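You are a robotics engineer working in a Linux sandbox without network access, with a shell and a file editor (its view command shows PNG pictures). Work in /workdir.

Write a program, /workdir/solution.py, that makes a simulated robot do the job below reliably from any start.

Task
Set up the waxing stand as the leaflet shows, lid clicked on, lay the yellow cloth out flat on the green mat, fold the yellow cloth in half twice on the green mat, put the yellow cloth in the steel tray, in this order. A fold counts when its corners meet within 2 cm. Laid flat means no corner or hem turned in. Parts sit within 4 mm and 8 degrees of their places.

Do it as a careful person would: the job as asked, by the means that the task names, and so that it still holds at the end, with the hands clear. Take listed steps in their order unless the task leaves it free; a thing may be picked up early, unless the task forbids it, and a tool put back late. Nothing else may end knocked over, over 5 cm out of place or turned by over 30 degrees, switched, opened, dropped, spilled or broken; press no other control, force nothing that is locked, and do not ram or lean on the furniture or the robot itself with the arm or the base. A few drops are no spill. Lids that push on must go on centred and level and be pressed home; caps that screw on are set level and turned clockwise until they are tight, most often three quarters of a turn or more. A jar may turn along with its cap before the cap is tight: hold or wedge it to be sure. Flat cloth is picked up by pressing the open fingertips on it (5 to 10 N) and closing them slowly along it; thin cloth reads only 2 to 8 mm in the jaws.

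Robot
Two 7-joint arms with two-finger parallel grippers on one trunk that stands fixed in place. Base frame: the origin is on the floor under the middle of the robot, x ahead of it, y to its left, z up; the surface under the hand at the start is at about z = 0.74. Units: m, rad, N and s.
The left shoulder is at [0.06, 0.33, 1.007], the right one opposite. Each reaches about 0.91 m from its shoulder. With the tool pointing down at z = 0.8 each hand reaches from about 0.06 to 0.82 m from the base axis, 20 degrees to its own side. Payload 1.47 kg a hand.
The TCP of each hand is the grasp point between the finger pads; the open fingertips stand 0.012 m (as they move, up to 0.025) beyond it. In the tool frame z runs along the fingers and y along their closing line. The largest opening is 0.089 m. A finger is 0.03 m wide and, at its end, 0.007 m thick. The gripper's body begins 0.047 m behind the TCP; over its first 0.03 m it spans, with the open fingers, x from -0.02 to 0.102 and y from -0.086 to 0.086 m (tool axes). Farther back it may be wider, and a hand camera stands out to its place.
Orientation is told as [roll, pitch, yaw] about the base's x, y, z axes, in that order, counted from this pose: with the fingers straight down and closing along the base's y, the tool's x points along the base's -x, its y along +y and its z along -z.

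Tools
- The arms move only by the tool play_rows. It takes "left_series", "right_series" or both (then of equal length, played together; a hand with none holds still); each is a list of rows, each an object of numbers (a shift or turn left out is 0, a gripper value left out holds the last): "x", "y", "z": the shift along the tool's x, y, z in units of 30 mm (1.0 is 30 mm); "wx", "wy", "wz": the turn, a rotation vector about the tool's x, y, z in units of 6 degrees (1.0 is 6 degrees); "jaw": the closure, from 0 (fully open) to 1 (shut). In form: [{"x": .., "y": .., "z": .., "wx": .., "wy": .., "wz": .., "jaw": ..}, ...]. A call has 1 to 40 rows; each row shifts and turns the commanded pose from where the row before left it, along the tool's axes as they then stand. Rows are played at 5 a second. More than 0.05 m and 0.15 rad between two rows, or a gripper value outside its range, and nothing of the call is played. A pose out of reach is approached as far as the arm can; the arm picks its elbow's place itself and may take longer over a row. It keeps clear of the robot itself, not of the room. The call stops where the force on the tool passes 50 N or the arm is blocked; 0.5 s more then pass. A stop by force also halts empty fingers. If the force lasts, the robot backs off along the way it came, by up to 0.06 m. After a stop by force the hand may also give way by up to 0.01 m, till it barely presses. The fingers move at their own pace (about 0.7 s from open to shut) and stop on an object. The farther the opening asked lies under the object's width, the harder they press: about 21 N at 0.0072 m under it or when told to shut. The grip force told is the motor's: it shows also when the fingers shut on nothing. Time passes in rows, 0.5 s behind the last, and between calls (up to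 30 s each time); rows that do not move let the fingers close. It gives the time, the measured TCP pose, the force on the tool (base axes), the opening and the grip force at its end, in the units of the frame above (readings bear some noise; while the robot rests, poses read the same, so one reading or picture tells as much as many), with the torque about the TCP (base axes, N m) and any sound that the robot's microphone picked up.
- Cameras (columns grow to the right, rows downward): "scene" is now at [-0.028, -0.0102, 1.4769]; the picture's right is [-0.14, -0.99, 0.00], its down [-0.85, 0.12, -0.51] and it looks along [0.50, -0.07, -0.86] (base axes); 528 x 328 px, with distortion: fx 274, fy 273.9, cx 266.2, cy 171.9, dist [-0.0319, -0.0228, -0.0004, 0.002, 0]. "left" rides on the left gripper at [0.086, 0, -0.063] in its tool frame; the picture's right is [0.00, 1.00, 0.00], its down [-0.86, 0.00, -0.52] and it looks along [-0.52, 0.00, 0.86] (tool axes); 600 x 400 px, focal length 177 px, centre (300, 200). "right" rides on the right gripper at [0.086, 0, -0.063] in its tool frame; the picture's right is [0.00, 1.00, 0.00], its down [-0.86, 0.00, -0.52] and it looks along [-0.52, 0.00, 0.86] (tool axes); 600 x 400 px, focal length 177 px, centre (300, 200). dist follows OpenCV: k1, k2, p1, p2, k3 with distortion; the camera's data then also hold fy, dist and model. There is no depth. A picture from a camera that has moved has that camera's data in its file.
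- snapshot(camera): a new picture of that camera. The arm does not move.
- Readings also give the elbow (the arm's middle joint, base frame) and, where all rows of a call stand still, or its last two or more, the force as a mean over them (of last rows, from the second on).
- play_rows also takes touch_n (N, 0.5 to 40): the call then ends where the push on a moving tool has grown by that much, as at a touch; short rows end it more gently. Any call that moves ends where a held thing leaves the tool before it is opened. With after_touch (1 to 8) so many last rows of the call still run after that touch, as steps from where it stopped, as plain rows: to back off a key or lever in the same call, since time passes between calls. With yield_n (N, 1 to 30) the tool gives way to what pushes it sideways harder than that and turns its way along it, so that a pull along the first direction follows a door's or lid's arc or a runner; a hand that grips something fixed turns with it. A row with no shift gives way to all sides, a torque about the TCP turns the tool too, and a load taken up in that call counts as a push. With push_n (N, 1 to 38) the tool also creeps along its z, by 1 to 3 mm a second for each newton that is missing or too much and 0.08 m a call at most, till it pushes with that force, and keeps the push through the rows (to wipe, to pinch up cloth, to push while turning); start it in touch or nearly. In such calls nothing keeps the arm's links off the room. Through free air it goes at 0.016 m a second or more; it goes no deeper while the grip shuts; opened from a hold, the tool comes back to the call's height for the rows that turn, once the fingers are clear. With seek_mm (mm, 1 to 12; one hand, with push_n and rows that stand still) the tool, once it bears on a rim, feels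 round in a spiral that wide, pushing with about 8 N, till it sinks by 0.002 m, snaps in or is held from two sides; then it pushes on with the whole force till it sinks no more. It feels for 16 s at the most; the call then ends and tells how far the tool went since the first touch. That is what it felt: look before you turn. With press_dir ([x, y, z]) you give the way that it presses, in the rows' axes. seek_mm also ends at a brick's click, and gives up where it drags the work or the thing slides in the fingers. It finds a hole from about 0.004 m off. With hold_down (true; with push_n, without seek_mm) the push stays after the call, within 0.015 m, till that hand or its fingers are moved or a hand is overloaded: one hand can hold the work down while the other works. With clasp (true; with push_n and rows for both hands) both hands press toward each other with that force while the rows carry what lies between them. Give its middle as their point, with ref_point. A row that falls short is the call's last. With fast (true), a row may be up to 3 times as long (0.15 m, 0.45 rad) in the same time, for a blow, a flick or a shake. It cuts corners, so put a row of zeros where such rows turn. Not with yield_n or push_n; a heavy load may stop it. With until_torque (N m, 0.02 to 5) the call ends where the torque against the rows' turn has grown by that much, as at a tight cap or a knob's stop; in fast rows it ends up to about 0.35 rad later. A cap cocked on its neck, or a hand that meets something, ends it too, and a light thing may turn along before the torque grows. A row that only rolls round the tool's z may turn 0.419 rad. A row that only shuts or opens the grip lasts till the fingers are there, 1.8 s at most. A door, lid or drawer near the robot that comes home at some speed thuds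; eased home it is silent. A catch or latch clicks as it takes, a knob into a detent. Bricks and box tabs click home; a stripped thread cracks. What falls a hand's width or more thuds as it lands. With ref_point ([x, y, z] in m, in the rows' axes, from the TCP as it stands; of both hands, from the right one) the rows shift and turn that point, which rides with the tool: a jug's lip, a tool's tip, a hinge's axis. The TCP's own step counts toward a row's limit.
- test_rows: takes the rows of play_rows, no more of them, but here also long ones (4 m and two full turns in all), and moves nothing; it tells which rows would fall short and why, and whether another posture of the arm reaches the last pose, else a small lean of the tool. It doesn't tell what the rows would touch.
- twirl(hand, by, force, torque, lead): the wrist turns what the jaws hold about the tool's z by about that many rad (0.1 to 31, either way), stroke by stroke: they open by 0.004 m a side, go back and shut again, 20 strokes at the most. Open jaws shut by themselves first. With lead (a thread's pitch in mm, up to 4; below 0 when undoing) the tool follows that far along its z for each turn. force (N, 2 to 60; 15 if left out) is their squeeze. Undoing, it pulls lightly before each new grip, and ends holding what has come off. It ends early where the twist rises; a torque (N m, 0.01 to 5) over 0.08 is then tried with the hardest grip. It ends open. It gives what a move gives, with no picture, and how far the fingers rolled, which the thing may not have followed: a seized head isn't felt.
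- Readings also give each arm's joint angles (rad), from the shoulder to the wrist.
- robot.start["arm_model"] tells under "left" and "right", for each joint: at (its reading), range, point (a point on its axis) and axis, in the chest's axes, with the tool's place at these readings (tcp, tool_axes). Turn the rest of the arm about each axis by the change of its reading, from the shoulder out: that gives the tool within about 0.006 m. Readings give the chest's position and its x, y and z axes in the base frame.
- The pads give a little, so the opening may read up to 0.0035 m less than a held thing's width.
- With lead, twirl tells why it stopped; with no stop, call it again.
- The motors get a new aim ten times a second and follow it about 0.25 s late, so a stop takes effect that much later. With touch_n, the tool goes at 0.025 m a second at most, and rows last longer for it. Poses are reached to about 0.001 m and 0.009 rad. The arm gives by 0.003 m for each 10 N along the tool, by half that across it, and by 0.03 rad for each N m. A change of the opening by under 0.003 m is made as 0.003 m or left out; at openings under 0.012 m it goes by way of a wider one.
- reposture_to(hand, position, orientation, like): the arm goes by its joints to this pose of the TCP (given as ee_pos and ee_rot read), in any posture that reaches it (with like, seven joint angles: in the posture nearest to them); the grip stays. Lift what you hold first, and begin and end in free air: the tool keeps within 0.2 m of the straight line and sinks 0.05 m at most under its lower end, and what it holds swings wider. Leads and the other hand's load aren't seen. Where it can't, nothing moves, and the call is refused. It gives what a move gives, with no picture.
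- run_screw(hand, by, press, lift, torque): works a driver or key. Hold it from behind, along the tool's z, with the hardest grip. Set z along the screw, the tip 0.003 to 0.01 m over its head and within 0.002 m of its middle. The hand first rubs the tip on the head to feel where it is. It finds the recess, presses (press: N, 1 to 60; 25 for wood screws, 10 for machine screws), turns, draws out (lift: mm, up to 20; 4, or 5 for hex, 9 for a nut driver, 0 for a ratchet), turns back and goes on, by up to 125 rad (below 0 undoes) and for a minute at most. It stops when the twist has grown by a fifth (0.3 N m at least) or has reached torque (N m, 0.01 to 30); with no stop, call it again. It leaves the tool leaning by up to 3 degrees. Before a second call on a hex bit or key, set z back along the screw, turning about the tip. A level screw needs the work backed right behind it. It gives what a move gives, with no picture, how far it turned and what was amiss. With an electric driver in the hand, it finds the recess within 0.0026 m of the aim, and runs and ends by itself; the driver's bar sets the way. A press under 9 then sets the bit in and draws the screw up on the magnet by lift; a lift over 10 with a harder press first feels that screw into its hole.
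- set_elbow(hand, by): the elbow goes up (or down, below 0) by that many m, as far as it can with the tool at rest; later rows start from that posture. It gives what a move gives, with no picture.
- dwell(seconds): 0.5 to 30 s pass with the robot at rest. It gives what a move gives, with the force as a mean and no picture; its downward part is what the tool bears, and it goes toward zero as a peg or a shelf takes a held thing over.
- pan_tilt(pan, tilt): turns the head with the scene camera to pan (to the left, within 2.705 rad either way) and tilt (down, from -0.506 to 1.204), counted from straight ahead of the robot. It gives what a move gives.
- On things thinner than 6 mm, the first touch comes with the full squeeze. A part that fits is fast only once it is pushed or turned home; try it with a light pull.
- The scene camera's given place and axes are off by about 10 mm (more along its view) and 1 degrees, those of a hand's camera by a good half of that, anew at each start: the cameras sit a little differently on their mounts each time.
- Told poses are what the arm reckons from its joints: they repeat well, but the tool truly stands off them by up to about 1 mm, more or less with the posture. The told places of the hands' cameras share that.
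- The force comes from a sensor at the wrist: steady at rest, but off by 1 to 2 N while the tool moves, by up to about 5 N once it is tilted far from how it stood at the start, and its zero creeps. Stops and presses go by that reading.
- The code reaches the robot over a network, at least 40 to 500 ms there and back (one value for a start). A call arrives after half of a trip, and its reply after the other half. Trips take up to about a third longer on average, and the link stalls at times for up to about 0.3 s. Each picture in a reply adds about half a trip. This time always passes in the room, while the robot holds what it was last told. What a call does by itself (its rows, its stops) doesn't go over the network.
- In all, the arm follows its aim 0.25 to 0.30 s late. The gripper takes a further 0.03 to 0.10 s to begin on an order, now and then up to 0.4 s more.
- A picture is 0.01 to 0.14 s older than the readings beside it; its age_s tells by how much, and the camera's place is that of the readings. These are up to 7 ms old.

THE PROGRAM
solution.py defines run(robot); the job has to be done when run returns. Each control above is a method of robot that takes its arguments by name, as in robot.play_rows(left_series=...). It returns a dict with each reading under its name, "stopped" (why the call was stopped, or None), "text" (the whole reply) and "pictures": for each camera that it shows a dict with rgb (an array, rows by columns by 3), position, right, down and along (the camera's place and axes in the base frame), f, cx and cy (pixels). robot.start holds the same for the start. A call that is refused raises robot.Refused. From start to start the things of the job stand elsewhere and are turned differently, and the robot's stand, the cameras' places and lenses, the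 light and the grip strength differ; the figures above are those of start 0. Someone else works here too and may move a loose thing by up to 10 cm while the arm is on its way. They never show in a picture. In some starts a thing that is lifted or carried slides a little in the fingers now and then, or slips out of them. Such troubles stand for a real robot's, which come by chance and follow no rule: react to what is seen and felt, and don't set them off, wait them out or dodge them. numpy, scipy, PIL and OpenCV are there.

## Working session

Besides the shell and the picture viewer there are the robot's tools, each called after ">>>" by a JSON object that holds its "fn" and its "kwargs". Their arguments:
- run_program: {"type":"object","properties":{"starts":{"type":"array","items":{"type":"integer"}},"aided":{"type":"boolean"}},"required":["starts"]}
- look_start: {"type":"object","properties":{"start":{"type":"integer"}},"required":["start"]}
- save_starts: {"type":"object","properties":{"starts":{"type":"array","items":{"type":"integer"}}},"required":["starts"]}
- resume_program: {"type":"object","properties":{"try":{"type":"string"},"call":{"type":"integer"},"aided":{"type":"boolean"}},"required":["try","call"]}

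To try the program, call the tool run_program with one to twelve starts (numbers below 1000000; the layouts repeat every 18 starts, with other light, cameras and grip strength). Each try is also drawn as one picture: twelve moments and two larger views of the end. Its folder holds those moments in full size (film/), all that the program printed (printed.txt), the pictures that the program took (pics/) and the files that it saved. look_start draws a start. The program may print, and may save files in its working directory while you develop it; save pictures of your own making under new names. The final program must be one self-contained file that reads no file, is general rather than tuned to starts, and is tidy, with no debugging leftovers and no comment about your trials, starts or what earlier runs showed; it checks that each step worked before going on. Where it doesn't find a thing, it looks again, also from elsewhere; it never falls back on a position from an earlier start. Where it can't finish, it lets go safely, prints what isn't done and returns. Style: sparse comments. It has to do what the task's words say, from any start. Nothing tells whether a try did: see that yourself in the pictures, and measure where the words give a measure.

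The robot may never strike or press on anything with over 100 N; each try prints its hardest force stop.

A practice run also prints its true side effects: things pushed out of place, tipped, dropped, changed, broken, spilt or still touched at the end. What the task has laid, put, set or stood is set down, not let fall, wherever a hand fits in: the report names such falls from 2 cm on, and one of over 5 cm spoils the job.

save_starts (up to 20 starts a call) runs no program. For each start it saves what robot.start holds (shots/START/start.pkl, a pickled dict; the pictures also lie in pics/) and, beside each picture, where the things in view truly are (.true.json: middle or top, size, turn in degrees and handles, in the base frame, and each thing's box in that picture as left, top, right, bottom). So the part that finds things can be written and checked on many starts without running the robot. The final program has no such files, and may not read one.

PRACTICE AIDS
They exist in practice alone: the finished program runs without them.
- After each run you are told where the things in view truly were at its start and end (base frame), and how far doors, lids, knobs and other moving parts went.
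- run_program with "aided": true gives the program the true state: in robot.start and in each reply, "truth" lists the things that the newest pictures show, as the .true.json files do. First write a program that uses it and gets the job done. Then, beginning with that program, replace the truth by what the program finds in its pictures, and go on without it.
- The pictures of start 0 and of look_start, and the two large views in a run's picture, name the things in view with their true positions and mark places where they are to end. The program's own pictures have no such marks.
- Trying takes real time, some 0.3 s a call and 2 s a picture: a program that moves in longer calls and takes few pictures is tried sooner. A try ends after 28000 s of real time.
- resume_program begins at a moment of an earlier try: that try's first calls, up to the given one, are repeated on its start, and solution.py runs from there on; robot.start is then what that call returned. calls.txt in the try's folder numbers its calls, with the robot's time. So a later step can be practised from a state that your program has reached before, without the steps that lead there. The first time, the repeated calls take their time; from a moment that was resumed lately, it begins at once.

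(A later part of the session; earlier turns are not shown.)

```bash
cd /workdir; cat dev/cloth.py
```

```text
CLOTH = 0.314
LYING = MAT_TOP + 0.002
SHUT = fingertip(0)
FLAP = 0.032
TWISTS = (-1.75, 0.8, -2.3, 1.4, -1.5)
CORNERS = np.array([[1, -1], [1, 1], [-1, 1], [-1, -1]])


class Slipped(Trouble):
    pass


def across(v):
    return np.array([-v[1], v[0]])


def swung(pose, lean):
    """The pose leaned further about the shut fingertips."""
    leaned = Pose(pose.p, pose.yaw, pose.lean + lean)
    return leaned.shifted(SHUT * (pose.R[:, 2] - leaned.R[:, 2]))


def hands_apart(poses, width=0.003):
    return clearance(poses['left'], width, hand_points(poses['right'], width))


class Silhouette:
    """The largest yellow patch around a point, as seen from above."""

    def __init__(self, views, centre, half, z=LYING, cell=0.001, least=0.35):
        plan = self.plan = Plan(centre - half, centre + half, cell)
        total = weights = 0
        for view in views:
            laid = plan.of(view, view.tone('yellow'), z)
            weight = np.isfinite(laid) / np.linalg.norm(level(plan.xy, z) - view.position, axis=-1) ** 8
            total, weights = total + weight * np.nan_to_num(laid), weights + weight
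        image = cv2.GaussianBlur((total / np.maximum(weights, 1e-9)).astype(np.float32), (0, 0), 1)
        labels, count = ndimage.label(ndimage.binary_opening(image > least, iterations=2))
        self.mask = ndimage.binary_fill_holes(labels == 1 + np.argmax(np.bincount(labels.ravel(), minlength=2)[1:]))
        self.share = self.mask.sum() * (cell / CLOTH) ** 2
        if self:
            self.mask |= ndimage.binary_dilation(self.mask, iterations=4, mask=image > least)
            edge = max(cv2.findContours(self.mask.astype(np.uint8), cv2.RETR_EXTERNAL, cv2.CHAIN_APPROX_NONE)[0], key=len)
            self.points, self.edge = plan.xy[self.mask], plan.xy[edge[:, 0, 1], edge[:, 0, 0]]
            self.centre = self.points.mean(0)
            self.whole = not (ndimage.binary_dilation(self.mask, iterations=2) & (weights == 0)).any()

    def __bool__(self):
        return bool(self.share > 0.03)

    def thickest(self):
        depth = ndimage.distance_transform_edt(self.mask)
        return self.plan.xy[np.unravel_index(depth.argmax(), depth.shape)]

    def tip(self, way, within=0.05):
        """The point that lies farthest that way, and the direction from it into the cloth."""
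        reach = self.edge @ unit(way)
        tip = self.edge[reach > reach.max() - 0.0015]
        tip = tip[np.linalg.norm(tip - tip[len(tip) // 2], axis=1) < 0.02].mean(0)
        return tip, unit(self.points[np.linalg.norm(self.points - tip, axis=1) < within].mean(0) - tip)

    def crossing(self, point, way, within=0.02):
        """Where the outline is met from the point, going that way."""
        beside = self.edge[np.abs((self.edge - point) @ across(way)) < within]
        reach = (beside - point) @ way
        return point + way * np.median(reach[reach > reach.max() - 0.03])

    def line(self, a, b, begin, end):
        """A straight fit to the outline beside that part of the way from a to b, as a point and a direction."""
        way = unit(b - a)
        along, off = (self.edge - a) @ way, (self.edge - a) @ across(way)
        use = (along > begin) & (along < end) & (np.abs(off) < 0.035)
        if use.sum() < 10:
            return a, way
        slope, offset = np.polyfit(along[use], off[use], 1)
        return a + offset * across(way), unit(way + slope * across(way))

    def corner(self, way, end=0.055):
        """Where the hems beside the tip would meet, and their directions from there, the clockwise one first."""
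        tip, inward = self.tip(way)
        (p, u), (q, v) = (self.line(tip, tip + turned(inward, turn), 0.012, end) for turn in (-np.pi / 4, np.pi / 4))
        meet = p + u * ((q - p) @ across(v)) / min(u @ across(v), -0.3)
        return meet if np.linalg.norm(meet - tip) < 0.02 else tip, np.array([u, v])

    def covers(self, points):
        index = np.rint((points - self.plan.xy[0, 0]) / self.plan.cell).astype(int)
        return self.mask[tuple(np.clip(index, 0, np.array(self.mask.shape) - 1).T)]

    def straight(self, corner, along, inward):
        """How far from the corner the outline keeps to that direction."""
        reach = np.arange(0.008, 0.15, 0.004)
        hem = corner + reach[:, None] * along
        return reach[np.argmin(np.r_[self.covers(hem + 0.004 * inward) & ~self.covers(hem - 0.004 * inward), False][:len(reach)] & (reach < reach[-1]))]

    def corners(self, yaw=0.0, begin=0.02, end=0.08):
        """The four tips, anticlockwise from the far right, and where the hems beside them would meet."""
        tips = np.array([self.tip(turned(way, yaw))[0] for way in CORNERS])
        meets = []
        for i, tip in enumerate(tips):
            (p, u), (q, v) = (self.line(tip, tips[(i + k) % 4], begin, end) for k in (1, -1))
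            meet = p + u * ((q - p) @ across(v)) / np.copysign(max(abs(u @ across(v)), 0.3), u @ across(v))
            meets.append(meet if np.linalg.norm(meet - tip) < 0.04 else tip)
        return tips, np.array(meets)


class Pinch:
    """The pads land on two points; the second stays where it is, unless they are to meet half way."""

    def __init__(self, outer, inner, yaw=None, centred=False, lean=0.0, step=0.0):
        self.way, self.width = unit(inner - outer), np.linalg.norm(inner - outer)
        self.middle, self.yaw, self.lean, self.step = (outer + inner) / 2, yaw, lean, step
        self.shift = 0 if centred else self.width / 2

    @staticmethod
    def around(point, way, width, yaw=None):
        return Pinch(point - width / 2 * way, point + width / 2 * way, yaw, centred=True)

    @staticmethod
    def inside(point, inward, begin, end, yaw=None, centred=False, lean=0.0, step=0.0):
        return Pinch(point + begin * inward, point + end * inward, yaw, centred, lean, step)


class Cloth:
    """Handles the cloth with both hands."""

    def __init__(self, site):
        self.site, self.body = site, site.body
        self.tray, self.whereabouts, self.pinched, self.rounds = None, None, {}, 7
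        self.end = 1 if site.mat[0] < 0.46 else -1
        self.centre = site.mat[:2] + [np.interp(site.mat[0], (0.42, 0.58), (0.015, -0.015)), -0.008]

    def spot(self, ahead, aside, z):
        return at(self.centre + [ahead, aside], z)

    def aside(self, hand):
        side = SIDE[hand]
        y = side * max(0.42, side * self.centre[1] + 0.42)
        self.site.travel(hand, Pose([0.36, y, 1.05], side * 1.6), floor=0.92)

    def look_at(self, hand, point, yaw):
        view = self.site.look_from(hand, at(point, MAT_TOP + 0.24), yaw, jaw=1, behind=0.05)
        return Silhouette([view], np.asarray(point[:2]), 0.2)

    def survey(self):
        """Both hands look at their halves of the mat."""
        mat = self.site.mat
        self.bring({h: Pose(at(mat[:2] + [0.05 - 0.1 * mat[0], side * 0.16], 0.945), side * np.pi / 2, (0, -side * 0.18))
                    for h, side in SIDE.items()}, jaw=1)
        seen = Silhouette([self.site.look(h) for h in HANDS], mat[:2], 0.25)
        if seen:
            self.whereabouts = seen.centre
            tips, meets = seen.corners()
            log('survey', round(seen.share, 3), seen.whole, 'blunt', (np.linalg.norm(tips - meets, axis=1) * 1000).round(), 'sides', (np.linalg.norm(tips - np.roll(tips, -1, 0), axis=1) * 1000).round()); cloth_truth(); show(seen, *tips, *meets)
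        return seen

    def bring(self, poses, jaw=None, floor=0.81):
        """Takes empty hands to their poses; together if the way is clear."""
        site, body = self.site, self.body
        if len(poses) == 2:
            routes = {h: [drawn_in(h, p.raised(max(p.p[2], floor))) for p in (body.aim[h], goal)] + [goal] for h, goal in poses.items()}
            tracks, cloud = body.steps(routes, 0.05), site.cloud()
            if all(hands_apart(dict(zip(tracks, pair)), 0.06) > 0.015 and
                   all(site.room(p, 0.06, cloud) > 0.008 and stretch(h, p) > 0.135 for h, p in zip(tracks, pair))
                   for pair in zip(*tracks.values())) and body.follow(routes, jaw=jaw, rest=2):
                return [site.tuck(h) for h in poses]
        for hand in sorted(poses, key=lambda h: -site.room(poses[h], OPENING, site.other_hand(h))):
            if not site.travel(hand, poses[hand], floor, jaw.get(hand) if isinstance(jaw, dict) else jaw):
                site.travel(hand, poses[hand], floor + 0.05)

    @staticmethod
    def touching(hand, point, yaw, width, z, least=0.0):
        """The pose that has the fingertips' lowest edge at the point, leaning across the jaws if the reach needs it."""
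        way = heading(yaw) * np.sign(np.cos(yaw - azimuth(hand, point)))
        if stretch(hand, Pose(at(point, z + SHUT), yaw)) < 0.17:
            way = -way
        for lean in np.arange(least, 0.7, 0.02):
            pose = Pose(at(point, z), yaw, lean * way)
            low = fingertip(width) * pose.R[:, 2] - 0.015 * at(way * np.cos(lean) * min(0.7, 8 * lean), np.sin(lean))
            pose = pose.shifted(-low)
            if 0.17 < stretch(hand, pose) and stretch(hand, pose.shifted(0.04 * UP)) < ARM_SPAN:
                break
        return pose

    def pinch_pose(self, hand, pinch, z, cloud):
        options = []
        for turn in (-np.pi / 2, np.pi / 2):
            yaw = own_yaw(hand, pinch.middle, bearing(pinch.way) + turn)
            pose = self.touching(hand, pinch.middle, yaw, pinch.width, z, pinch.lean)
            pose = swung(pose, pinch.step / (pinch.width + 0.007) * pinch.way)
            wish = self.body.aim[hand].yaw if pinch.yaw is None else pinch.yaw
            cost = strain(hand, pose) + abs(yaw - wish) * (0.2 if pinch.yaw is None else 2)
            options.append((cost + 500 * max(0, 0.01 - self.site.room(pose, pinch.width, cloud)), turn, pose))
        return min(options)[2]

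    def press(self, poses, jaws, push):
        """Sets the fingertips down on the cloth."""
        body = self.body
        self.bring({h: p.shifted(0.04 * UP) for h, p in poses.items()}, {h: jaws[h] for h in poses})
        body.follow({h: [p] for h, p in poses.items()}, step=0.02, rest=1)
        self.bear(jaws, push)

    def bear(self, jaws, push):
        for _ in range(3):
            self.slide({h: self.body.aim[h] for h in jaws}, {h: [jaw] * 5 for h, jaw in jaws.items()}, push)
            if all(self.body.force(h)[2] > push / 2 for h in jaws):
                break

    def slide(self, goals, jaws, push):
        """Moves the hands along the table and their jaws through the given closures, pressing all the while."""
        body, series = self.body, {}
        for hand, goal in goals.items():
            rows = body.rows_through([body.aim[hand].toward(goal, t) for t in np.linspace(0, 1, len(jaws[hand]) + 1)])
            series[hand + '_series'] = [dict(row, jaw=float(j)) for row, j in zip(rows + [{}] * 2, np.pad(jaws[hand], (0, 2), 'edge'))]
        way = {'press_dir': [float(v) for v in -body.aim[hand].R[2]]} if len(goals) == 1 else {}
        body.call('play_rows', **series, push_n=push, **way)
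        body.aim.update({h: body.pose(h) for h in goals})

    def drag(self, shifts, jaws, push):
        self.slide({h: self.body.aim[h].shifted(at(shift, 0)) for h, shift in shifts.items()}, jaws, push)

    def imbalance(self, hand):
        """Where the load lies between the pads, from -1 to 1 along the tool's y."""
        body, R = self.body, self.body.aim[hand].R
        force, torque = body.force(hand) @ R, np.array(body.state[hand + '_torque']) @ R
        return float(np.clip((torque[0] + SHUT * force[1]) / min(force[2], -1) / (body.width(hand) / 2 + 0.0035), -1, 1))

    def level_pads(self, jaws, push):
        """Rocks the hands till both pads bear: one that only hovers doesn't take the cloth along."""
        aim = self.body.aim
        for gain in (0.022, 0.018, 0.018, 0.015, 0.015):
            off = {h: self.imbalance(h) for h in jaws}
            log('  imbalance', np.array(list(off.values())).round(2), [self.body.force(h)[2] for h in jaws])
            if max(map(abs, off.values())) < 0.25:
                break
            self.slide({h: swung(aim[h], gain * o * abs(o) ** 0.5 * aim[h].R[:2, 1]) for h, o in off.items()},
                       {h: [j] * 2 for h, j in jaws.items()}, push)

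    def rise(self, hands, by=0.04, **options):
        self.body.follow({h: [drawn_in(h, self.body.aim[h].shifted(by * UP))] for h in hands}, step=0.02, **options)

    def pinch(self, pinches, push=9, top=LYING, **options):
        """Pinches up the cloth and lifts it a little; tells whether each of the hands has it."""
        poses, cloud = {}, self.site.cloud()
        for hand, pinch in pinches.items():
            other = [self.site.other_hand(hand)] * (len(pinches) == 1) + [hand_points(p, pinch.width) for p in poses.values()]
            poses[hand] = self.pinch_pose(hand, pinch, top + 0.004, np.concatenate([cloud] + other))
        if len(poses) == 2 and hands_apart(poses, pinch.width) < 0.008:
            log('too close')
            return False
        self.press(poses, {h: jaw_for(p.width) for h, p in pinches.items()}, push)
        return self.gather(pinches, push, **options)

    def close(self, pinches, push):
        jaws = {h: jaw_for(p.width) for h, p in pinches.items()}
        if not any(p.step for p in pinches.values()):
            self.level_pads(jaws, push)
        self.drag({h: p.shift * p.way for h, p in pinches.items()}, {h: np.linspace(j, 1, 9)[1:] for h, j in jaws.items()}, push)
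        self.pinched.update({h: self.body.aim[h] for h in pinches})
        log('pinched', [(self.body.aim[h].p, self.body.aim[h].lean.round(2), self.body.width(h)) for h in pinches])
        for _ in range(2):
            self.rise(pinches, 0.012, jaw=1, rest=2)
            if all(self.body.width(h) < 0.004 for h in pinches):
                break
        log('lifted', [self.body.width(h) for h in pinches]); cloth_truth()

    def close_again(self, pinches, push):
        """Lets the pinched ridge stand and gathers more cloth into it."""
        body, jaws = self.body, {h: jaw_for(p.width) for h, p in pinches.items()}
        goals = {h: self.pinched[h].shifted(at(p.middle - self.fingertips(h), 0.004)) for h, p in pinches.items()}
        body.follow({h: [body.aim[h]] * 2 + [p.raised(body.aim[h].p[2]), p] for h, p in goals.items()}, jaw=jaws, step=0.01)
        self.bear(jaws, push)
        self.close(pinches, push)

    def fingertips(self, hand):
        pose = self.pinched[hand]
        return (pose.p + SHUT * pose.R[:, 2])[:2]

    def gather(self, pinches, push, firm=0.0014, wider=0.044):
        """Closes the pads along the cloth; a hand that has too little of it gathers more at the same place."""
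        self.close(pinches, push)
        for _ in range(2):
            weak = {h: Pinch.around(self.fingertips(h), p.way, wider) for h, p in pinches.items() if self.body.width(h) < firm}
            if weak:
                self.close_again(weak, push)
< truncated lines 287-409 >
...part - 0.001:
            gap = min(apart, gap + 0.009)
            self.carry(self.pair(ahead, top, gap, yaws), rest=2)
            trace.append(round(self.tension() - slack, 1))
            if self.tension() > slack + 1.2:
                gap -= 0.006
                break
        log('hanging', round(gap, 3), 'room', round(room, 3), round(slack, 1), trace); cloth_truth()
        return top, gap

    def lay(self, begin, end, depth, apart, yaws, roll=0.0):
        begin, end = np.clip([begin, end], 0.23 - self.centre[0], [0.88, 0.9] - self.centre[0])
        top, gap = self.hang(begin, depth, apart, yaws)
        if roll:
            rolled = self.pair(begin + 0.12 * roll, top, gap, yaws)
            self.carry({h: [drawn_in(h, swung(p, [roll, 0]))] for h, (p,) in rolled.items()}, rest=4); cloth_truth('rolled')
            self.carry(self.pair(begin, top, gap, yaws))
        for share in (0, 0.5, 1):
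            self.carry(self.pair(begin + share * (end - begin), top - 0.025 + share * (0.85 - top), gap, yaws))
        log('laid'); cloth_truth()
        return gap

    def open_up(self, regrip):
        """From any state to lying open: one corner trails, the next two hang from the diagonal."""
        end, turn = self.end, self.end * np.pi / 4
        self.aside('left')
        inward = self.take_tip()
        if regrip:
            self.trail(self.body.aim['right'].yaw)
            self.let_go('right')
            inward = self.take_tip((0, 1))
        face_up = self.body.aim['right'].yaw + np.pi / 2 - bearing(inward)
        for twist in TWISTS:
            tail = self.trail(face_up + twist)
            seen = self.look_at('left', tail, np.pi / 2 + turn)
            if not seen:
                return False
            pinch, clean = self.corner_pinch('left', seen, [0, 1], turn)
            if clean or twist == TWISTS[-1]:
                break
            self.aside('left')
        if not self.pinch({'left': pinch}):
            return False
        self.lay(0.19 * end, -0.11 * end, 0.26, 0.36, {'left': np.pi / 2 + turn, 'right': self.body.aim['right'].yaw}, -ROLL[0] * end)
        self.let_go('right')
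        seen = self.look_at('right', self.spot(0.07 * end, -0.02, 0), turn - np.pi / 2)
        if not seen or not self.pinch({'right': self.corner_pinch('right', seen, [end, -0.5], turn, 0.015)[0]}):
            return False
        self.lay_flat()
        return True

    def lay_flat(self):
        """Lays the cloth down from two neighbouring corners and smooths out the pinches."""
        end, yaws = self.end, {h: side * np.pi / 2 for h, side in SIDE.items()}
        stop = end * (CLOTH / 2 - FLAP - 0.034)
        gap = self.lay(-0.2 * end, stop - 0.04 * end, CLOTH - FLAP, CLOTH - 0.022, yaws)
        upright = {h: Pose(self.spot(stop, side * gap / 2, 0.772), yaws[h]) for h, side in SIDE.items()}
        lean = next(a for a in np.arange(0.65, -0.01, -0.05) if a < 0.01 or all(stretch(h, swung(p, [a * end, 0])) < ARM_SPAN for h, p in upright.items()))
        for back, above in ((0, 0.034), (0.008, 0.005)):
            self.carry({h: [swung(p, [lean * end, 0]).shifted([-back * end, 0, above])] for h, p in upright.items()}, step=0.01)
        log('lean', round(lean, 2)); refresh('left'); cloth_truth('landed')
        self.carry({h: [p.shifted([-0.008 * end, 0, 0])] for h, p in upright.items()})
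        jaws = self.unpinch(HANDS, np.array([end, 0]))
        self.drag({h: np.array([0.012 * end, side * 0.003]) for h, side in SIDE.items()}, {h: [jaws] * 4 for h in HANDS}, 8)
        self.rise(HANDS)

    def unpinch(self, hands, outward=np.zeros(2), push=8, width=0.068):
        """Opens the pads along the cloth, so that they draw the ridge flat; only the outward one moves, if there is one."""
        self.bear({h: 1 for h in hands}, push); cloth_truth('down')
        for begin, opening in ((0, 0.02), (0.02, width)):
            jaws = np.linspace(jaw_for(max(begin, 0.012)), jaw_for(opening), 5 if opening < 0.03 else 9)
            self.drag({h: outward * (opening - begin) / 2 for h in hands}, {h: jaws for h in hands}, push)
            if not begin:
                self.level_pads({h: jaws[-1] for h in hands}, push)
        cloth_truth('opened')
        return jaws[-1]

    def iron(self, point, outward, by, push=8, width=0.044):
        """Draws out a ridge behind the hem at that point, between the pads of one hand."""
        pinch, cloud = Pinch.inside(point, -outward, 0.01, 0.01 + width), self.site.cloud()
        hand = min(HANDS, key=lambda h: abs(np.linalg.norm(point - SHOULDER[h][:2]) - 0.48))
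        pose = self.pinch_pose(hand, pinch, LYING + 0.004, cloud)
        if clearance(pose.shifted(0.04 * UP), OPENING, self.site.other_hand(hand)) < 0.03:
            self.aside(HANDS[hand == 'left'])
        self.press({hand: pose}, {hand: jaw_for(width)}, push)
        self.level_pads({hand: jaw_for(width)}, push)
        self.drag({hand: outward * by / 2}, {hand: np.linspace(jaw_for(width), jaw_for(width + by), 7)[1:]}, push)
        self.rise([hand])

    def smooth(self, seen):
        """Draws out the hem that was held wherever the cloth falls short of its length."""
        tried = np.zeros(5)
        for _ in range(5):
            a, b = seen.corners()[1][[0, 1] if self.end > 0 else [2, 3]]
            outward = -across(unit(b - a))
            points = [seen.crossing(p, outward, 0.01) for p in np.linspace(a + 0.05 * (b - a), b + 0.05 * (a - b), 5)]
            short = np.array([CLOTH - (p - seen.crossing(p, -outward, 0.01)) @ outward for p in points])
            due = short * [1, 0.7, 0.7, 0.7, 1] - 0.008 * tried
            worst = due.argmax()
            log('short', (short * 1000).round(), worst)
            if due[worst] < 0.008:
                break
            self.iron(points[worst], outward, np.clip(short[worst] + 0.01, 0.016, 0.036))
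            tried[worst] += 1
            seen = self.survey(); stage('iron')
        return seen

    def surplus(self, hand, way, outward):
        """By how much the hem is longer from the pinch on that way than the other way."""
        view, point, lengths = self.site.look(hand), self.fingertips(hand), []
        for sign in (1, -1):
            seen = Silhouette([view], point + sign * 0.115 * way - 0.02 * outward, 0.08)
            lengths.append(np.linalg.norm(seen.tip(outward + sign * way)[0] - point) if seen else np.nan)
        log('  lengths', hand, (np.array(lengths) * 1000).round()); cloth_truth()
        return lengths[0] - lengths[1]

    def parted_evenly(self, way):
        """Whether the pinches have the cloth by its middle; if not, they are undone."""
        outward = unit(self.fingertips('left') - self.fingertips('right'))
        if not any(abs(self.surplus(h, way, side * outward)) > 0.017 for h, side in SIDE.items()):
            return True
        self.body.follow({h: [self.pinched[h].shifted(0.003 * UP)] for h in HANDS}, step=0.01)
        self.unpinch(HANDS)
        self.rise(HANDS)
        return False

    def fold(self, way, end):
        """Lifts the cloth by the line between the hands and lays both halves down together, going that way."""
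        body, poses = self.body, self.pinched
        middle = np.mean([self.fingertips(h) for h in HANDS], 0)

        def to(*points, **options):
            self.carry({h: [self.leaning(h, p.shifted(at(xy - middle, z))) for xy, z in points] for h, p in poses.items()}, step=0.02, **options)

        top = CLOTH / 2 + 0.011
        to((middle, top))
        to((end - 0.19 * way, top), rest=3); refresh('right'); cloth_truth('hang')
        to((end - 0.16 * way, top - 0.035), (end, 0.005)); cloth_truth('down')
        body.grip(HANDS, [jaw_for(0.02)])
        body.follow({h: [self.leaning(h, body.aim[h].shifted(at(0.04 * way, z))) for z in (0, 0.05)] for h in HANDS}, step=0.012)

    @staticmethod
    def leaning(hand, pose):
        way = pose.R[:2, 0] * np.sign(pose.R[:2, 0] @ heading(azimuth(hand, pose.p)))
        for lean in np.arange(0, 0.6, 0.02):
            if stretch(hand, swung(pose, lean * way)) < ARM_SPAN:
                break
        return swung(pose, lean * way)

    def fold_once(self, seen, width=0.045):
        """Takes the side hems by their middles; what the cloth lacks in length is mostly in the hem that was held."""
        meets, middles = seen.corners()[1], {}
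        for hand, (far, near) in (('left', meets[[1, 2]]), ('right', meets[[0, 3]])):
            middles[hand] = (far + near) / 2 + 0.3 * self.end * (CLOTH * unit(far - near) - (far - near))
        left = unit(middles['left'] - middles['right'])
        ahead = -across(left)
        pinches = {h: Pinch.around(seen.crossing(middles[h], side * left) - side * 0.014 * left, ahead, width, side * np.pi / 2)
                   for h, side in SIDE.items()}
        if not (self.pinch(pinches) and self.parted_evenly(ahead)):
            return False
        self.fold(ahead, self.centre + [np.interp(self.centre[0], (0.42, 0.55), (0.12, 0.02)), 0])
        return True

    def fold_again(self, seen, lean=0.4, inset=0.013, width=0.045):
        meets = seen.corners(begin=0.015, end=0.07)[1]
        hem, fold = (meets[2] + meets[3]) / 2, (meets[0] + meets[1]) / 2
        left = unit(meets[1] + meets[2] - meets[0] - meets[3])
        ahead = -across(left)
        hem, fold = seen.crossing(hem, -ahead), seen.crossing(fold, ahead)
        near, far = HANDS if fold[1] < 0 and fold[0] > 0.6 or fold[1] < -0.15 else HANDS[::-1]
        log('fold 2', hem, fold, near)
        pinches = {h: Pinch.around(p, left, width, SIDE[h] * np.pi) for h, p in ((near, hem + inset * ahead), (far, fold - inset * ahead))}
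        edge = Pose(at(hem + (inset + 0.015 * np.cos(lean)) * ahead, LYING + 0.015 * np.sin(lean)), own_yaw(near, hem, bearing(ahead)), lean * ahead)
        poses = {near: edge.shifted(-(fingertip(width) + 0.004) * edge.R[:, 2]), far: self.pinch_pose(far, pinches[far], LYING + 0.006, self.site.cloud())}
        self.press(poses, {h: jaw_for(width) for h in HANDS}, 8)
        if not (self.gather(pinches, 8) and self.parted_evenly(left)):
            return False
        self.fold(-left, (hem + fold) / 2 - 0.08 * left)
        return True

    def find_tray(self):
        site, near = self.site, self.tray[:2]
        for height, within in ((1.06, 0.13), (1.14, 0.25)):
            view = site.look_from('right', at(near, height), jaw=1, behind=0.06)
            for self.tray in TRAY.search([view], near - within, near + within):
                log('tray', self.tray, TRAY.last, [(t['centre'], t['yaw']) for t in true('steel tray')])
                return
        raise Trouble('the steel tray is not to be seen')

    def stow(self, seen, inset=0.014, width=0.045):
        """Takes the folded cloth by the middle of its last fold and lays it into the tray."""
        body, hand = self.body, 'right'
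        meets = seen.corners(begin=0.015, end=0.07)[1]
        fold, hem = (meets[0] + meets[3]) / 2, (meets[1] + meets[2]) / 2
        inward = unit(hem - fold)
        fold, hem = seen.crossing(fold, -inward), seen.crossing(hem, inward)
        log('stow', fold, hem)
        if not self.pinch({hand: Pinch.around(fold + inset * inward, across(inward), width, -1.5 * np.pi)}, push=9, top=LYING + 0.004):
            return False
        here = body.aim[hand]
        turn = wrap(self.tray[2] - bearing(inward), np.pi / 2)
        way, depth = -turned(inward, turn), CLOTH / 2 - inset
        end, top = depth - CLOTH / 4, MAT_TOP + SHUT + depth + 0.012
        self.carry({hand: [self.held(hand, at(here.p[:2] + 0.04 * k * inward, z), here.yaw) for k, z in ((0.7, top - 0.07), (1, top + 0.025))]}, step=0.02, rest=2)
        refresh(hand); log(body.aim[hand].p); cloth_truth('hang')
        path = ((-0.15, top + 0.025), (-0.14, top - 0.01), (-0.11, top - 0.04), (0, 0.778))
        self.carry({hand: [self.held(hand, at(self.tray[:2] + (end + s) * way, z), here.yaw + turn) for s, z in path]}, step=0.02)
        refresh(hand); cloth_truth('down')
        self.unpinch([hand], push=5, width=0.055)
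        self.rise([hand], 0.06)
        return True

    def put_down(self):
        """Lays whatever the hands still hold onto the mat."""
        body = self.body
        hands = [h for h in HANDS if self.holding(h) and body.width(h) < 0.015]
        if all(body.aim[h].p[2] < 0.82 for h in hands):
            return self.let_go(*HANDS)
        for hand in HANDS:
            if hand not in hands:
                self.aside(hand)
        if hands:
            middle = np.mean([body.aim[h].p for h in hands], 0)
            body.follow({h: [self.held(h, body.aim[h].p - middle + self.spot(0.05, 0, z), body.aim[h].yaw) for z in (max(middle[2], 0.9), 0.8)]
                         for h in hands}, step=0.03)
            self.let_go(*hands)

    @staticmethod
    def outline(seen, **options):
        """The sides' lengths, from the far one anticlockwise, and how blunt each tip is."""
        tips, meets = seen.corners(**options)
        return np.linalg.norm(meets - np.roll(meets, -1, 0), axis=1), np.linalg.norm(tips - meets, axis=1)

    def is_flat(self, seen):
        sides, blunt = self.outline(seen)
        return seen.share > 0.955 and blunt.max() < 0.013 and sides.min() > 0.296

    def is_folded(self, seen, width):
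        """Halves that miss each other make the outline larger, by half of what they miss by."""
        sides = self.outline(seen, begin=0.015, end=0.07)[0]
        log('sides', (sides * 1000).round())
        return np.all(np.abs(sides - [width, CLOTH / 2] * 2) < 0.02)

    def attempt(self, step, *args):
        try:
            if step(*args):
                return True
            log('STAGE missed', step.__name__)
        except Slipped as e:
            log('STAGE slipped', step.__name__, e)
        self.put_down()
        return False

    def lay_out(self, seen):
        """Opens the cloth up till it lies flat."""
        while True:
            if seen and seen.share > 0.88:
                seen = self.smooth(seen)
                if self.is_flat(seen):
                    return seen
            if not self.rounds:
                raise Trouble('the cloth could not be laid flat')
            self.rounds -= 1
            self.attempt(self.open_up, seen is not None and seen.share < 0.7)
            seen = self.survey(); stage('open_up')

    def fold_twice(self, seen):
        """Gives the outline that is left, and whether it is that of the cloth folded twice."""
        for step, before, after in ((self.fold_once, 0.88, CLOTH), (self.fold_again, 0.44, CLOTH / 2)):
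            for _ in range(3):
                done = self.attempt(step, seen)
                seen = self.survey(); stage('fold1' if after == CLOTH else 'fold2')
                if done or seen.share < before:
                    break
            if not (seen and self.is_folded(seen, after)):
                return seen, False
        return seen, True
ROLL = [0.8]
```

```bash
cd /workdir; cat dev/motion.py; cat dev/log.py; cat dev/run_cloth.py
```

```text
import copy

import numpy as np
import cv2
from scipy import ndimage
from scipy.optimize import least_squares
from scipy.spatial.transform import Rotation

HANDS = ('left', 'right')
SIDE = {'left': 1, 'right': -1}
SHOULDER = {h: np.array([0.06, 0.33 * s, 1.007]) for h, s in SIDE.items()}
FINGERS_DOWN = np.diag([-1.0, 1.0, -1.0])
OPENING = 0.089
ARM_SPAN = 0.63
UP = np.array([0.0, 0.0, 1.0])


class Trouble(Exception):
    pass


def rotvec(v):
    return Rotation.from_rotvec(v).as_matrix()


def heading(a):
    return np.array([np.cos(a), np.sin(a)])


def bearing(v):
    return float(np.arctan2(v[1], v[0]))


def wrap(a, period=2 * np.pi):
    return (a + period / 2) % period - period / 2


def unit(v):
    return np.asarray(v, float) / max(np.linalg.norm(v), 1e-9)


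def at(xy, z):
    return np.array([xy[0], xy[1], z], float)


def jaw_for(width):
    return float(np.clip(1 - width / OPENING, 0, 1))


def fingertip(width):
    """How far the fingertips stand beyond the TCP."""
    return 0.012 + 0.013 * np.sqrt(max(0.0, 1 - (width / OPENING) ** 2))


def hand_boxes(width):
    """The gripper as boxes in the tool frame, each by two opposite corners; the first six are in its camera's view."""
    pad, tip = width / 2, fingertip(width)
    half = np.array([[(-0.015, pad, tip - 0.04), (0.015, pad + 0.008, tip)],
                     [(-0.016, pad, tip - 0.065), (0.016, pad + 0.021, tip - 0.038)],
                     [(-0.02, pad * 0.8, -0.06), (0.02, 0.052 + 0.4 * width, tip - 0.056)]])
    rest = [[(-0.04, -0.056, -0.3), (0.04, 0.056, -0.045)], [(0.03, -0.025, -0.1), (0.115, 0.025, -0.052)],
            [(-0.06, -0.03, -0.12), (0, 0.03, -0.075)]]
    return np.sort(np.concatenate([half, half * [1, -1, 1], rest]), axis=1)


def box_corners(box):
    return np.array(np.meshgrid(*box.T)).reshape(3, -1).T


def hand_points(pose, width):
    """Points along the edges of the gripper's boxes."""
    points = []
    for box in hand_boxes(width):
        corners = box_corners(box)
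        for i, j in zip(*np.nonzero(np.triu((corners[:, None] != corners).sum(-1) == 1))):
            points += list(np.linspace(corners[i], corners[j], 2 + int(np.linalg.norm(corners[i] - corners[j]) / 0.03)))
    return np.unique(points, axis=0) @ pose.R.T + pose.p


def clearance(pose, width, points):
    """The least distance of the gripper from a cloud of points."""
    local = ((points - pose.p) @ pose.R)[:, None]
    boxes = hand_boxes(width)
    outside = np.maximum(boxes[:, 0] - local, local - boxes[:, 1])
    return float(np.min(np.linalg.norm(np.maximum(outside, 0), axis=-1) + np.minimum(outside.max(-1), 0)))


class Pose:
    """Place of the TCP, yaw (not wrapped) and lean: the way the fingers point off the plumb line, in rad."""

    def __init__(self, p, yaw, lean=(0.0, 0.0)):
        self.p, self.yaw, self.lean = np.array(p, float), float(yaw), np.array(lean, float)

    @property
    def R(self):
        return rotvec([self.lean[1], -self.lean[0], 0]) @ rotvec([0, 0, self.yaw]) @ FINGERS_DOWN

    @staticmethod
    def of(p, R, near):
        z = R[:, 2]
        lean = unit(z[:2]) * np.arccos(np.clip(-z[2], -1, 1))
        flat = rotvec([-lean[1], lean[0], 0]) @ R @ FINGERS_DOWN
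        return Pose(p, near + wrap(bearing(flat[:2, 0]) - near), lean)

    def shifted(self, d):
        return Pose(self.p + d, self.yaw, self.lean)

    def raised(self, z):
        return Pose(at(self.p, z), self.yaw, self.lean)

    def toward(self, other, t):
        return Pose(self.p + t * (other.p - self.p), self.yaw + t * (other.yaw - self.yaw),
                    self.lean + t * (other.lean - self.lean))


def azimuth(hand, p):
    return bearing(np.asarray(p)[:2] - SHOULDER[hand][:2])


def stretch(hand, pose):
    """Distance from shoulder to wrist that the pose takes."""
    z = pose.R[:, 2]
    a = pose.p - 0.247 * z - SHOULDER[hand]
    along = a @ z
    return float(np.hypot(along, np.linalg.norm(a - along * z) - 0.076))


def wrist_room(hand, p, yaw):
    """How far the last joint stays from its ends, in rad."""
    return np.pi - 0.09 - abs(SIDE[hand] * (yaw - azimuth(hand, p)) - np.pi)


def reaching(hand, p, yaw, way=None, most=0.9):
    """The pose at p that leans no more than the reach needs."""
    way = heading(azimuth(hand, p)) if way is None else way
    for lean in np.arange(0, most + 0.01, 0.02):
        pose = Pose(p, yaw, lean * way)
        if stretch(hand, pose) <= ARM_SPAN:
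            break
    return pose


class Body:
    """Moves the arms and keeps the newest readings."""

    def __init__(self, robot):
        self.robot = robot
        self.state = dict(robot.start)
        self.aim = {h: self.pose(h) for h in HANDS}
        self.snaps = 0

    def call(self, name, **args):
        reply = getattr(self.robot, name)(**args)
        self.state.update({k: v for k, v in reply.items() if k != 'pictures'})
        self.snaps += any(line.startswith('heard') and ('snap' in line or 'click' in line)
                          for line in reply['text'].splitlines())
        return reply

    def pose(self, hand):
        p = np.array(self.state[hand + '_ee_pos'])
        R = Rotation.from_euler('xyz', self.state[hand + '_ee_rot']).as_matrix() @ FINGERS_DOWN
        near = azimuth(hand, p) + SIDE[hand] * (self.state[hand + '_joint angles'][6] + np.pi)
        return Pose.of(p, R, near)

    def width(self, hand):
        return self.state[hand + '_gripper_width']

    def force(self, hand):
        return np.array(self.state[hand + '_force'])

    @staticmethod
    def rows_through(poses):
        rows = []
        for a, b in zip(poses, poses[1:]):
            shift = a.R.T @ (b.p - a.p) / 0.03
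            turn = Rotation.from_matrix(a.R.T @ b.R).as_rotvec() / np.radians(6)
            rows.append(dict(zip(('x', 'y', 'z', 'wx', 'wy', 'wz'), map(float, (*shift, *turn)))))
        return rows

    def steps(self, routes, step):
        tracks = {h: [self.aim[h]] for h in routes}
        for leg in zip(*routes.values()):
            legs = {h: (tracks[h][-1], b) for h, b in zip(routes, leg)}
            n = max(max(np.linalg.norm(b.p - a.p) / step,
                        np.hypot(b.yaw - a.yaw, np.linalg.norm(b.lean - a.lean)) / 0.135)
                    for a, b in legs.values())
            n = max(1, int(np.ceil(n - 1e-6)))
            for h, (a, b) in legs.items():
                tracks[h] += [a.toward(b, (i + 1) / n) for i in range(n)]
        return tracks

    def follow(self, routes, step=0.045, jaw=None, rest=0, **options):
        """Takes the hands through their lists of poses; tells whether they got to the end."""
        tracks = self.steps(routes, step)
        for track in tracks.values():
            track += [track[-1]] * rest
        count = len(next(iter(tracks.values()))) - 1
        for i in range(0, count, 40):
            series = {}
            for h, track in tracks.items():
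                rows = series[h + '_series'] = self.rows_through(track[i:i + 41])
                closure = jaw.get(h) if isinstance(jaw, dict) else jaw
                if closure is not None:
                    rows[0]['jaw'] = float(closure)
            reply = self.call('play_rows', **series, **options)
            arrived = not reply['stopped']
            for h, track in tracks.items():
                goal, now = track[min(i + 40, count)], self.pose(h)
                near = np.linalg.norm(now.p - goal.p) < 0.004 and np.linalg.norm(now.R - goal.R) < 0.06
                self.aim[h] = goal if near and not reply['stopped'] else now
                arrived = arrived and near
            if not arrived:
                return False
        return True

    def go(self, hand, *poses, **options):
        return self.follow({hand: poses}, **options)

    def grip(self, hands, closures, **options):
        rows = [{'jaw': float(c)} for c in closures]
        reply = self.call('play_rows', **{h + '_series': rows for h in hands}, **options)
        if 'push_n' in options:
            self.aim.update({h: self.pose(h) for h in hands})
        return reply


LOG = open('log.txt', 'w')
np.set_printoptions(precision=4, suppress=True, linewidth=200)
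BODY = []
def log(*a):
    print('%6.1f' % (BODY[0].state['clock'] if BODY else 0), '#%d' % COUNT[0], *[str(x).replace('np.float64', '').replace('array', '').replace('\n ', '') if not isinstance(x, str) else x for x in a], file=LOG, flush=True)
COUNT = [0]
ELB = {}
def elbow_off(b, h):
    return float(SIDE[h] * (np.array(b.state[h + '_elbow'])[:2] - SHOULDER[h][:2]) @ heading(azimuth(h, b.state[h + '_ee_pos']) + np.pi / 2))
_init, _call = Body.__init__, Body.call
def init(s, robot):
    _init(s, robot); BODY.append(s)
def call(s, name, **k):
    COUNT[0] += 1
    o = _call(s, name, **k)
    for h in HANDS:
        e = elbow_off(s, h)
        if abs(e) > 0.09 and abs(e - ELB.get(h, 0)) > 0.03: log('   elbow', h, round(e, 2), name)
        if abs(e - ELB.get(h, 0)) > 0.03: ELB[h] = e
    extra = [l for l in o['text'].split('\n') if l and not any(l.startswith(w) for w in ('clock', 'left_', 'right_', 'chest', 'head', 'left joints', 'right joints', 'pictures', 'taken'))]
    extra = [e for e in extra if 'changed by as much' not in e and 'stops so far' not in e and not (name == 'set_elbow' and 'out of reach' in e)]
    if extra: log('   >>', name, [e[:200] for e in extra])
    return o
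Body.__init__, Body.call = init, call
def true(name):
    return [t for t in BODY[0].state.get('truth', []) if name in t['name']]
def truth(stand, part, tag):
    b = BODY[0]
    if 'truth' not in b.state: return
    if tag != 'set': b.call('snapshot', camera='left')
    key = {'pot': 'wax pot', 'billet': 'sample billet'}.get(part.name, part.name.split()[-1])
    T = true(key)
    if T:
        p = b.pose('left').p
        t = min(T, key=lambda t: np.linalg.norm(t['centre'] - p))
        s = stand.seat(part.seat)
        log('   TRUE', tag, part.name, 'rel tcp', ((t['centre'] - p) * 1000).round(1), 'rel seat', ((t['centre'][:2] - s[:2]) * 1000).round(1), 'z', t['foot_top_z'], 'tilt', t['tilt'], 'yaw', round(np.degrees(wrap(np.radians(t['yaw']) - s[2], np.pi))))
import pickle
def own():
    c = true('yellow cloth')
    return np.array(c[0]['own_corners']) if c else None
def cloth_truth(tag=''):
    c = true('yellow cloth')
    if c:
        o = own()
        log('   TRUE', tag, c[0]['own_corners'], 'open', c[0]['lies_open'], 'top', c[0]['top_z'], 'd01 12 23 30 02 13', [round(1000 * np.linalg.norm(o[i] - o[j])) for i, j in ((0, 1), (1, 2), (2, 3), (3, 0), (0, 2), (1, 3))])
SHOWN = [0]
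def show(seen, *points):
    im = np.repeat(seen.mask[..., None].astype(np.uint8) * 120, 3, 2)
    def px(p): return tuple(int(v) for v in np.rint((np.asarray(p)[:2] - seen.plan.xy[0, 0]) / seen.plan.cell)[::-1])
    for p in points: cv2.circle(im, px(p), 4, (0, 255, 0), 1)
    if own() is not None:
        for p in own(): cv2.circle(im, px(p), 3, (0, 0, 255), -1)
    SHOWN[0] += 1
    cv2.imwrite('sil_%02d.png' % SHOWN[0], im[::-1, ::-1])
def checkpoint(site, tag):
    pickle.dump({k: v for k, v in vars(site).items() if k != 'body'}, open('site.pkl', 'wb'))
    log('CHECKPOINT', tag)
def resume(robot, run):
    b = Body(robot); site = Site(b)
    vars(site).update(pickle.load(open(f'/workdir/runs/{run}/site.pkl', 'rb')))
    return b, site, Cloth(site)
def refresh(cam='scene'):
    BODY[0].call('snapshot', camera=cam)
def guarded(f):
    def run(robot):
        try: f(robot)
        except Exception:
            import traceback; log('CRASH', traceback.format_exc()[-700:])
    return run
def variant():
    n = int(open('/workdir/dev/variant').read()); open('/workdir/dev/variant', 'w').write(str(n + 1)); log('VARIANT', n); return n
def stage(tag):
    c = true('yellow cloth')
    if c:
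        o = own(); D = lambda i, j, n=3: round(1000 * np.linalg.norm((o[i] - o[j])[:n]))
        P = [(0, 1), (1, 2), (2, 3), (3, 0), (0, 2), (1, 3)]
        log('STAGE', tag, 'open', c[0]['lies_open'], [D(*p) for p in P], 'xy', [D(*p, 2) for p in P] if tag in ('fold1', 'fold2', 'tray') else '', 'z', ((o[:, 2] - 0.744) * 1000).round().astype(int).tolist())
def verbose(*hands):
    inner = Body.call
    def call(s, name, **k):
        o = inner(s, name, **k)
        if name != 'snapshot':
            for h in hands:
                p = s.pose(h); log('    ', name[:4], 'push' if 'push_n' in k else '', h[0], p.p, round(p.yaw, 2), p.lean.round(2), 'q', np.round(s.state[h + '_joint angles'], 2), 'F', s.force(h), 'st', round(stretch(h, p), 3))
        return o
    Body.call = call
START = [0]
def calibrated(robot):
    import glob, json, os
    for d in sorted(glob.glob('/workdir/runs/09[05-9]_start*') + glob.glob('/workdir/runs/1[0-9][0-9]_start*')):
        f = d + '/pics/000_left.json'
        if os.path.exists(f) and os.path.exists(d + '/site.pkl') and np.allclose(json.load(open(f))['position'], robot.start['pictures']['left']['position'], atol=2e-4):
            b, site, c = resume(robot, d.split('/')[-1]); checkpoint(site, 'cached ' + d[-12:]); START[0] = int(d.split('start')[1])
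            b.follow({h: [b.aim[h].raised(max(1.03, b.aim[h].p[2]))] for h in HANDS}, jaw=1); site.park(*HANDS)
            return b, site, c
    b = Body(robot); site = Site(b)
    site.find_mat()
    views = site.study_mat('left'); site.note_leaflet(views); site.park('left')
    site.study_mat('right'); site.park('right'); checkpoint(site, 'calibrated')
    return b, site, Cloth(site)
@guarded
def run(robot):
    b,site,c=calibrated(robot)
    k=[0,1,2,3,8,9,10,11,12,13,15,17].index(START[0])
    c.rounds=2
    ROLL[0]=0.8*(k%2); log('STAGE roll',ROLL[0])
    seen=c.lay_out(None)
    seen,ok=c.fold_twice(seen)
    if ok:
        c.aside('left'); c.find_tray()
        c.attempt(c.stow,seen); c.look_at('right',c.tray,-3); stage('tray')
```

```bash
cd /workdir; sed -n 284,412p dev/cloth.py
```

```text
            weak = {h: Pinch.around(self.fingertips(h), p.way, wider) for h, p in pinches.items() if self.body.width(h) < firm}
            if weak:
                self.close_again(weak, push)
            firm = 0.0014
        return self.holding(*pinches)

    def holding(self, *hands):
        return all(self.body.width(h) > 0.001 for h in hands)

    def carry(self, routes, step=0.03, **options):
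        body = self.body
        for leg in zip(*routes.values()):
            for _ in range(3):
                arrived = body.follow({h: [p] for h, p in zip(routes, leg)}, step=step, **options)
                if not self.holding(*routes):
                    raise Slipped('the cloth slipped out of the fingers')
                for hand in routes:
                    self.site.tuck(hand)
                if arrived:
                    break

    @staticmethod
    def held(hand, point, yaw):
        return reaching(hand, point, yaw, most=1.2)

    def let_go(self, *hands):
        self.body.grip(hands, [jaw_for(0.03)] * 2)
        self.rise(hands, 0.06)

    def find(self):
        """Looks for the cloth with the head; gives a point on it."""
        site = self.site
        site.park(*HANDS)
        for pan, tilt in ((-0.35, 0.95), (0, 1.0), (-0.7, 0.9), (0.4, 0.9)):
            self.body.call('pan_tilt', pan=pan, tilt=tilt)
            seen = Silhouette([site.look('scene')], site.mat[:2] + [0, -0.1], 0.55, TABLE + 0.025, 0.004, 0.5)
            if seen.share > 0.06:
                return seen.thickest()
        raise Trouble('the yellow cloth is not to be seen')

    def view_heap(self):
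        """Finds the cloth, and at first the tray that it lies in."""
        site, point = self.site, self.find() if self.whereabouts is None else self.whereabouts
        for attempt in range(4):
            view = site.look_from('right', at(point, 1.08 + 0.03 * attempt), jaw=1, behind=0.06)
            for place in TRAY.search([view], point - 0.12, point + 0.12) if self.tray is None else []:
                self.tray = place
            seen = Silhouette([view], point, 0.27, TABLE + 0.015, least=0.45)
            if seen and seen.whole and self.tray is not None:
                break
            point = seen.centre if seen else self.find()
        if not seen:
            raise Trouble('the yellow cloth is not to be seen')
        return seen

    def over_rim(self, point):
        """How far the point lies outside the tray's rim, and the way along the rim there."""
        local = turned(point - self.tray[:2], -self.tray[2])
        return np.abs(local).max() - 0.109, heading(self.tray[2] + np.pi / 2 * (abs(local[0]) > abs(local[1])))

    def take_tip(self, favoured=(0, 0)):
        """Takes the cloth with the right hand by the tip that sticks out most; gives the way from there into it."""
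        def merit(tip):
            reach = np.linalg.norm(tip - SHOULDER['right'][:2])
            return np.linalg.norm(tip - middle) + tip @ favoured - 3 * max(0, reach - 0.74, 0.3 - reach)

        for attempt in range(5):
            seen = self.view_heap()
            middle = self.tray[:2] if self.over_rim(seen.centre)[0] < 0 else seen.centre
            tip, inward = max((seen.tip(heading(a), 0.06) for a in np.arange(0, 6.2, np.pi / 12)), key=lambda t: merit(t[0]))
            place = tip + (0.038 + 0.01 * attempt) * inward
            outside, along = self.over_rim(place)
            if abs(outside) > 0.04:
                place, along = place + 0.005 * inward, turned(inward, np.pi / 4)
            log('heap', self.tray, tip, inward, place, outside, seen.whole); show(seen, tip, place)
            yaw = -1.45 * np.pi - wrap(np.pi / 2 - bearing(inward))
            if self.pinch({'right': Pinch.around(place, along, 0.044, yaw)}, top=TABLE + 0.03, firm=0.0018):
                return inward
            self.let_go('right')
        raise Trouble('the cloth could not be picked up')

    def trail(self, yaw):
        """Lets the cloth hang from the right hand and draws it out over the mat to the right."""
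        here, ahead = self.body.aim['right'], np.interp(self.centre[0], (0.4, 0.65), (0.04, -0.1))
        start, end = self.spot(ahead, 0.13, 1.19), self.spot(ahead, -0.35, 0.84)
        way = [at((here.p + start) / 2 if here.p[1] > self.centre[1] - 0.2 or here.p[2] > 0.82 else here.p, start[2]), start]
        way += list(np.linspace(start - 0.06 * UP, end, 4))
        yaw = np.clip(wrap(yaw + np.pi) - np.pi, azimuth('right', start) - 5.9, azimuth('right', end) - 0.25)
        log('trail', round(here.yaw, 2), round(yaw, 2))
        yaws = np.interp(range(len(way)), (0, 1), (here.yaw, yaw))
        self.carry({'right': [self.held('right', p, yaw) for p, yaw in zip(way, yaws)]}, step=0.04)
        log('trailed'); cloth_truth()
        self.whereabouts = end[:2] + [0, 0.18]
        return end[:2] + [0.02, 0.35]

    def corner_pinch(self, hand, seen, way, turn=0.0, inset=0.013):
        """A pinch on the side hem by a corner, its ridge along the hem between the hands; and whether the corner lies open."""
        corner, hems = seen.corner(way)
        along, inward = hems[::SIDE[hand] * self.end]
        lengths = seen.straight(corner, along, inward), seen.straight(corner, inward, along)
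        clean = abs(along @ inward) < 0.22 and lengths[0] > FLAP + 0.026 and lengths[1] > 0.028
        log('tip', corner, along, inward, clean, [round(1000 * v) for v in lengths]); show(seen, corner)
        return Pinch.around(corner + FLAP * along + inset * inward, along, 0.04, SIDE[hand] * np.pi / 2 + turn), clean

    def pair(self, ahead, z, gap, yaws):
        return {h: [self.held(h, self.spot(ahead, side * gap / 2, z), yaws[h])] for h, side in SIDE.items()}

    def tension(self):
        return (self.body.force('right') - self.body.force('left'))[1] / 2

    def hang(self, ahead, depth, apart, yaws):
        """Lifts the cloth till it hangs taut between the hands; gives their height and distance."""
        body, top = self.body, MAT_TOP + SHUT + depth + 0.015
        here = {h: body.aim[h] for h in HANDS}
        gap = np.clip(np.linalg.norm(here['left'].p - here['right'].p) - 0.015, 0.15, apart)
        there = self.pair(ahead, top, gap, yaws)
        for turn in (0.5, 1, 0):
            half = {h: self.held(h, (here[h].p + there[h][0].p) / 2 + 0.03 * UP, here[h].toward(there[h][0], turn).yaw) for h in HANDS}
            room = min(hands_apart(dict(zip(HANDS, pair))) for pair in zip(*body.steps({h: [half[h]] + there[h] for h in HANDS}, 0.05).values()))
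            if room > 0.008:
                break
        else:
            raise Slipped('the hands are in the way of each other')
        self.carry({h: [half[h]] + there[h] for h in HANDS}, rest=2)
        slack, trace = self.tension(), []
        while gap < apart - 0.001:
            gap = min(apart, gap + 0.009)
            self.carry(self.pair(ahead, top, gap, yaws), rest=2)
            trace.append(round(self.tension() - slack, 1))
```

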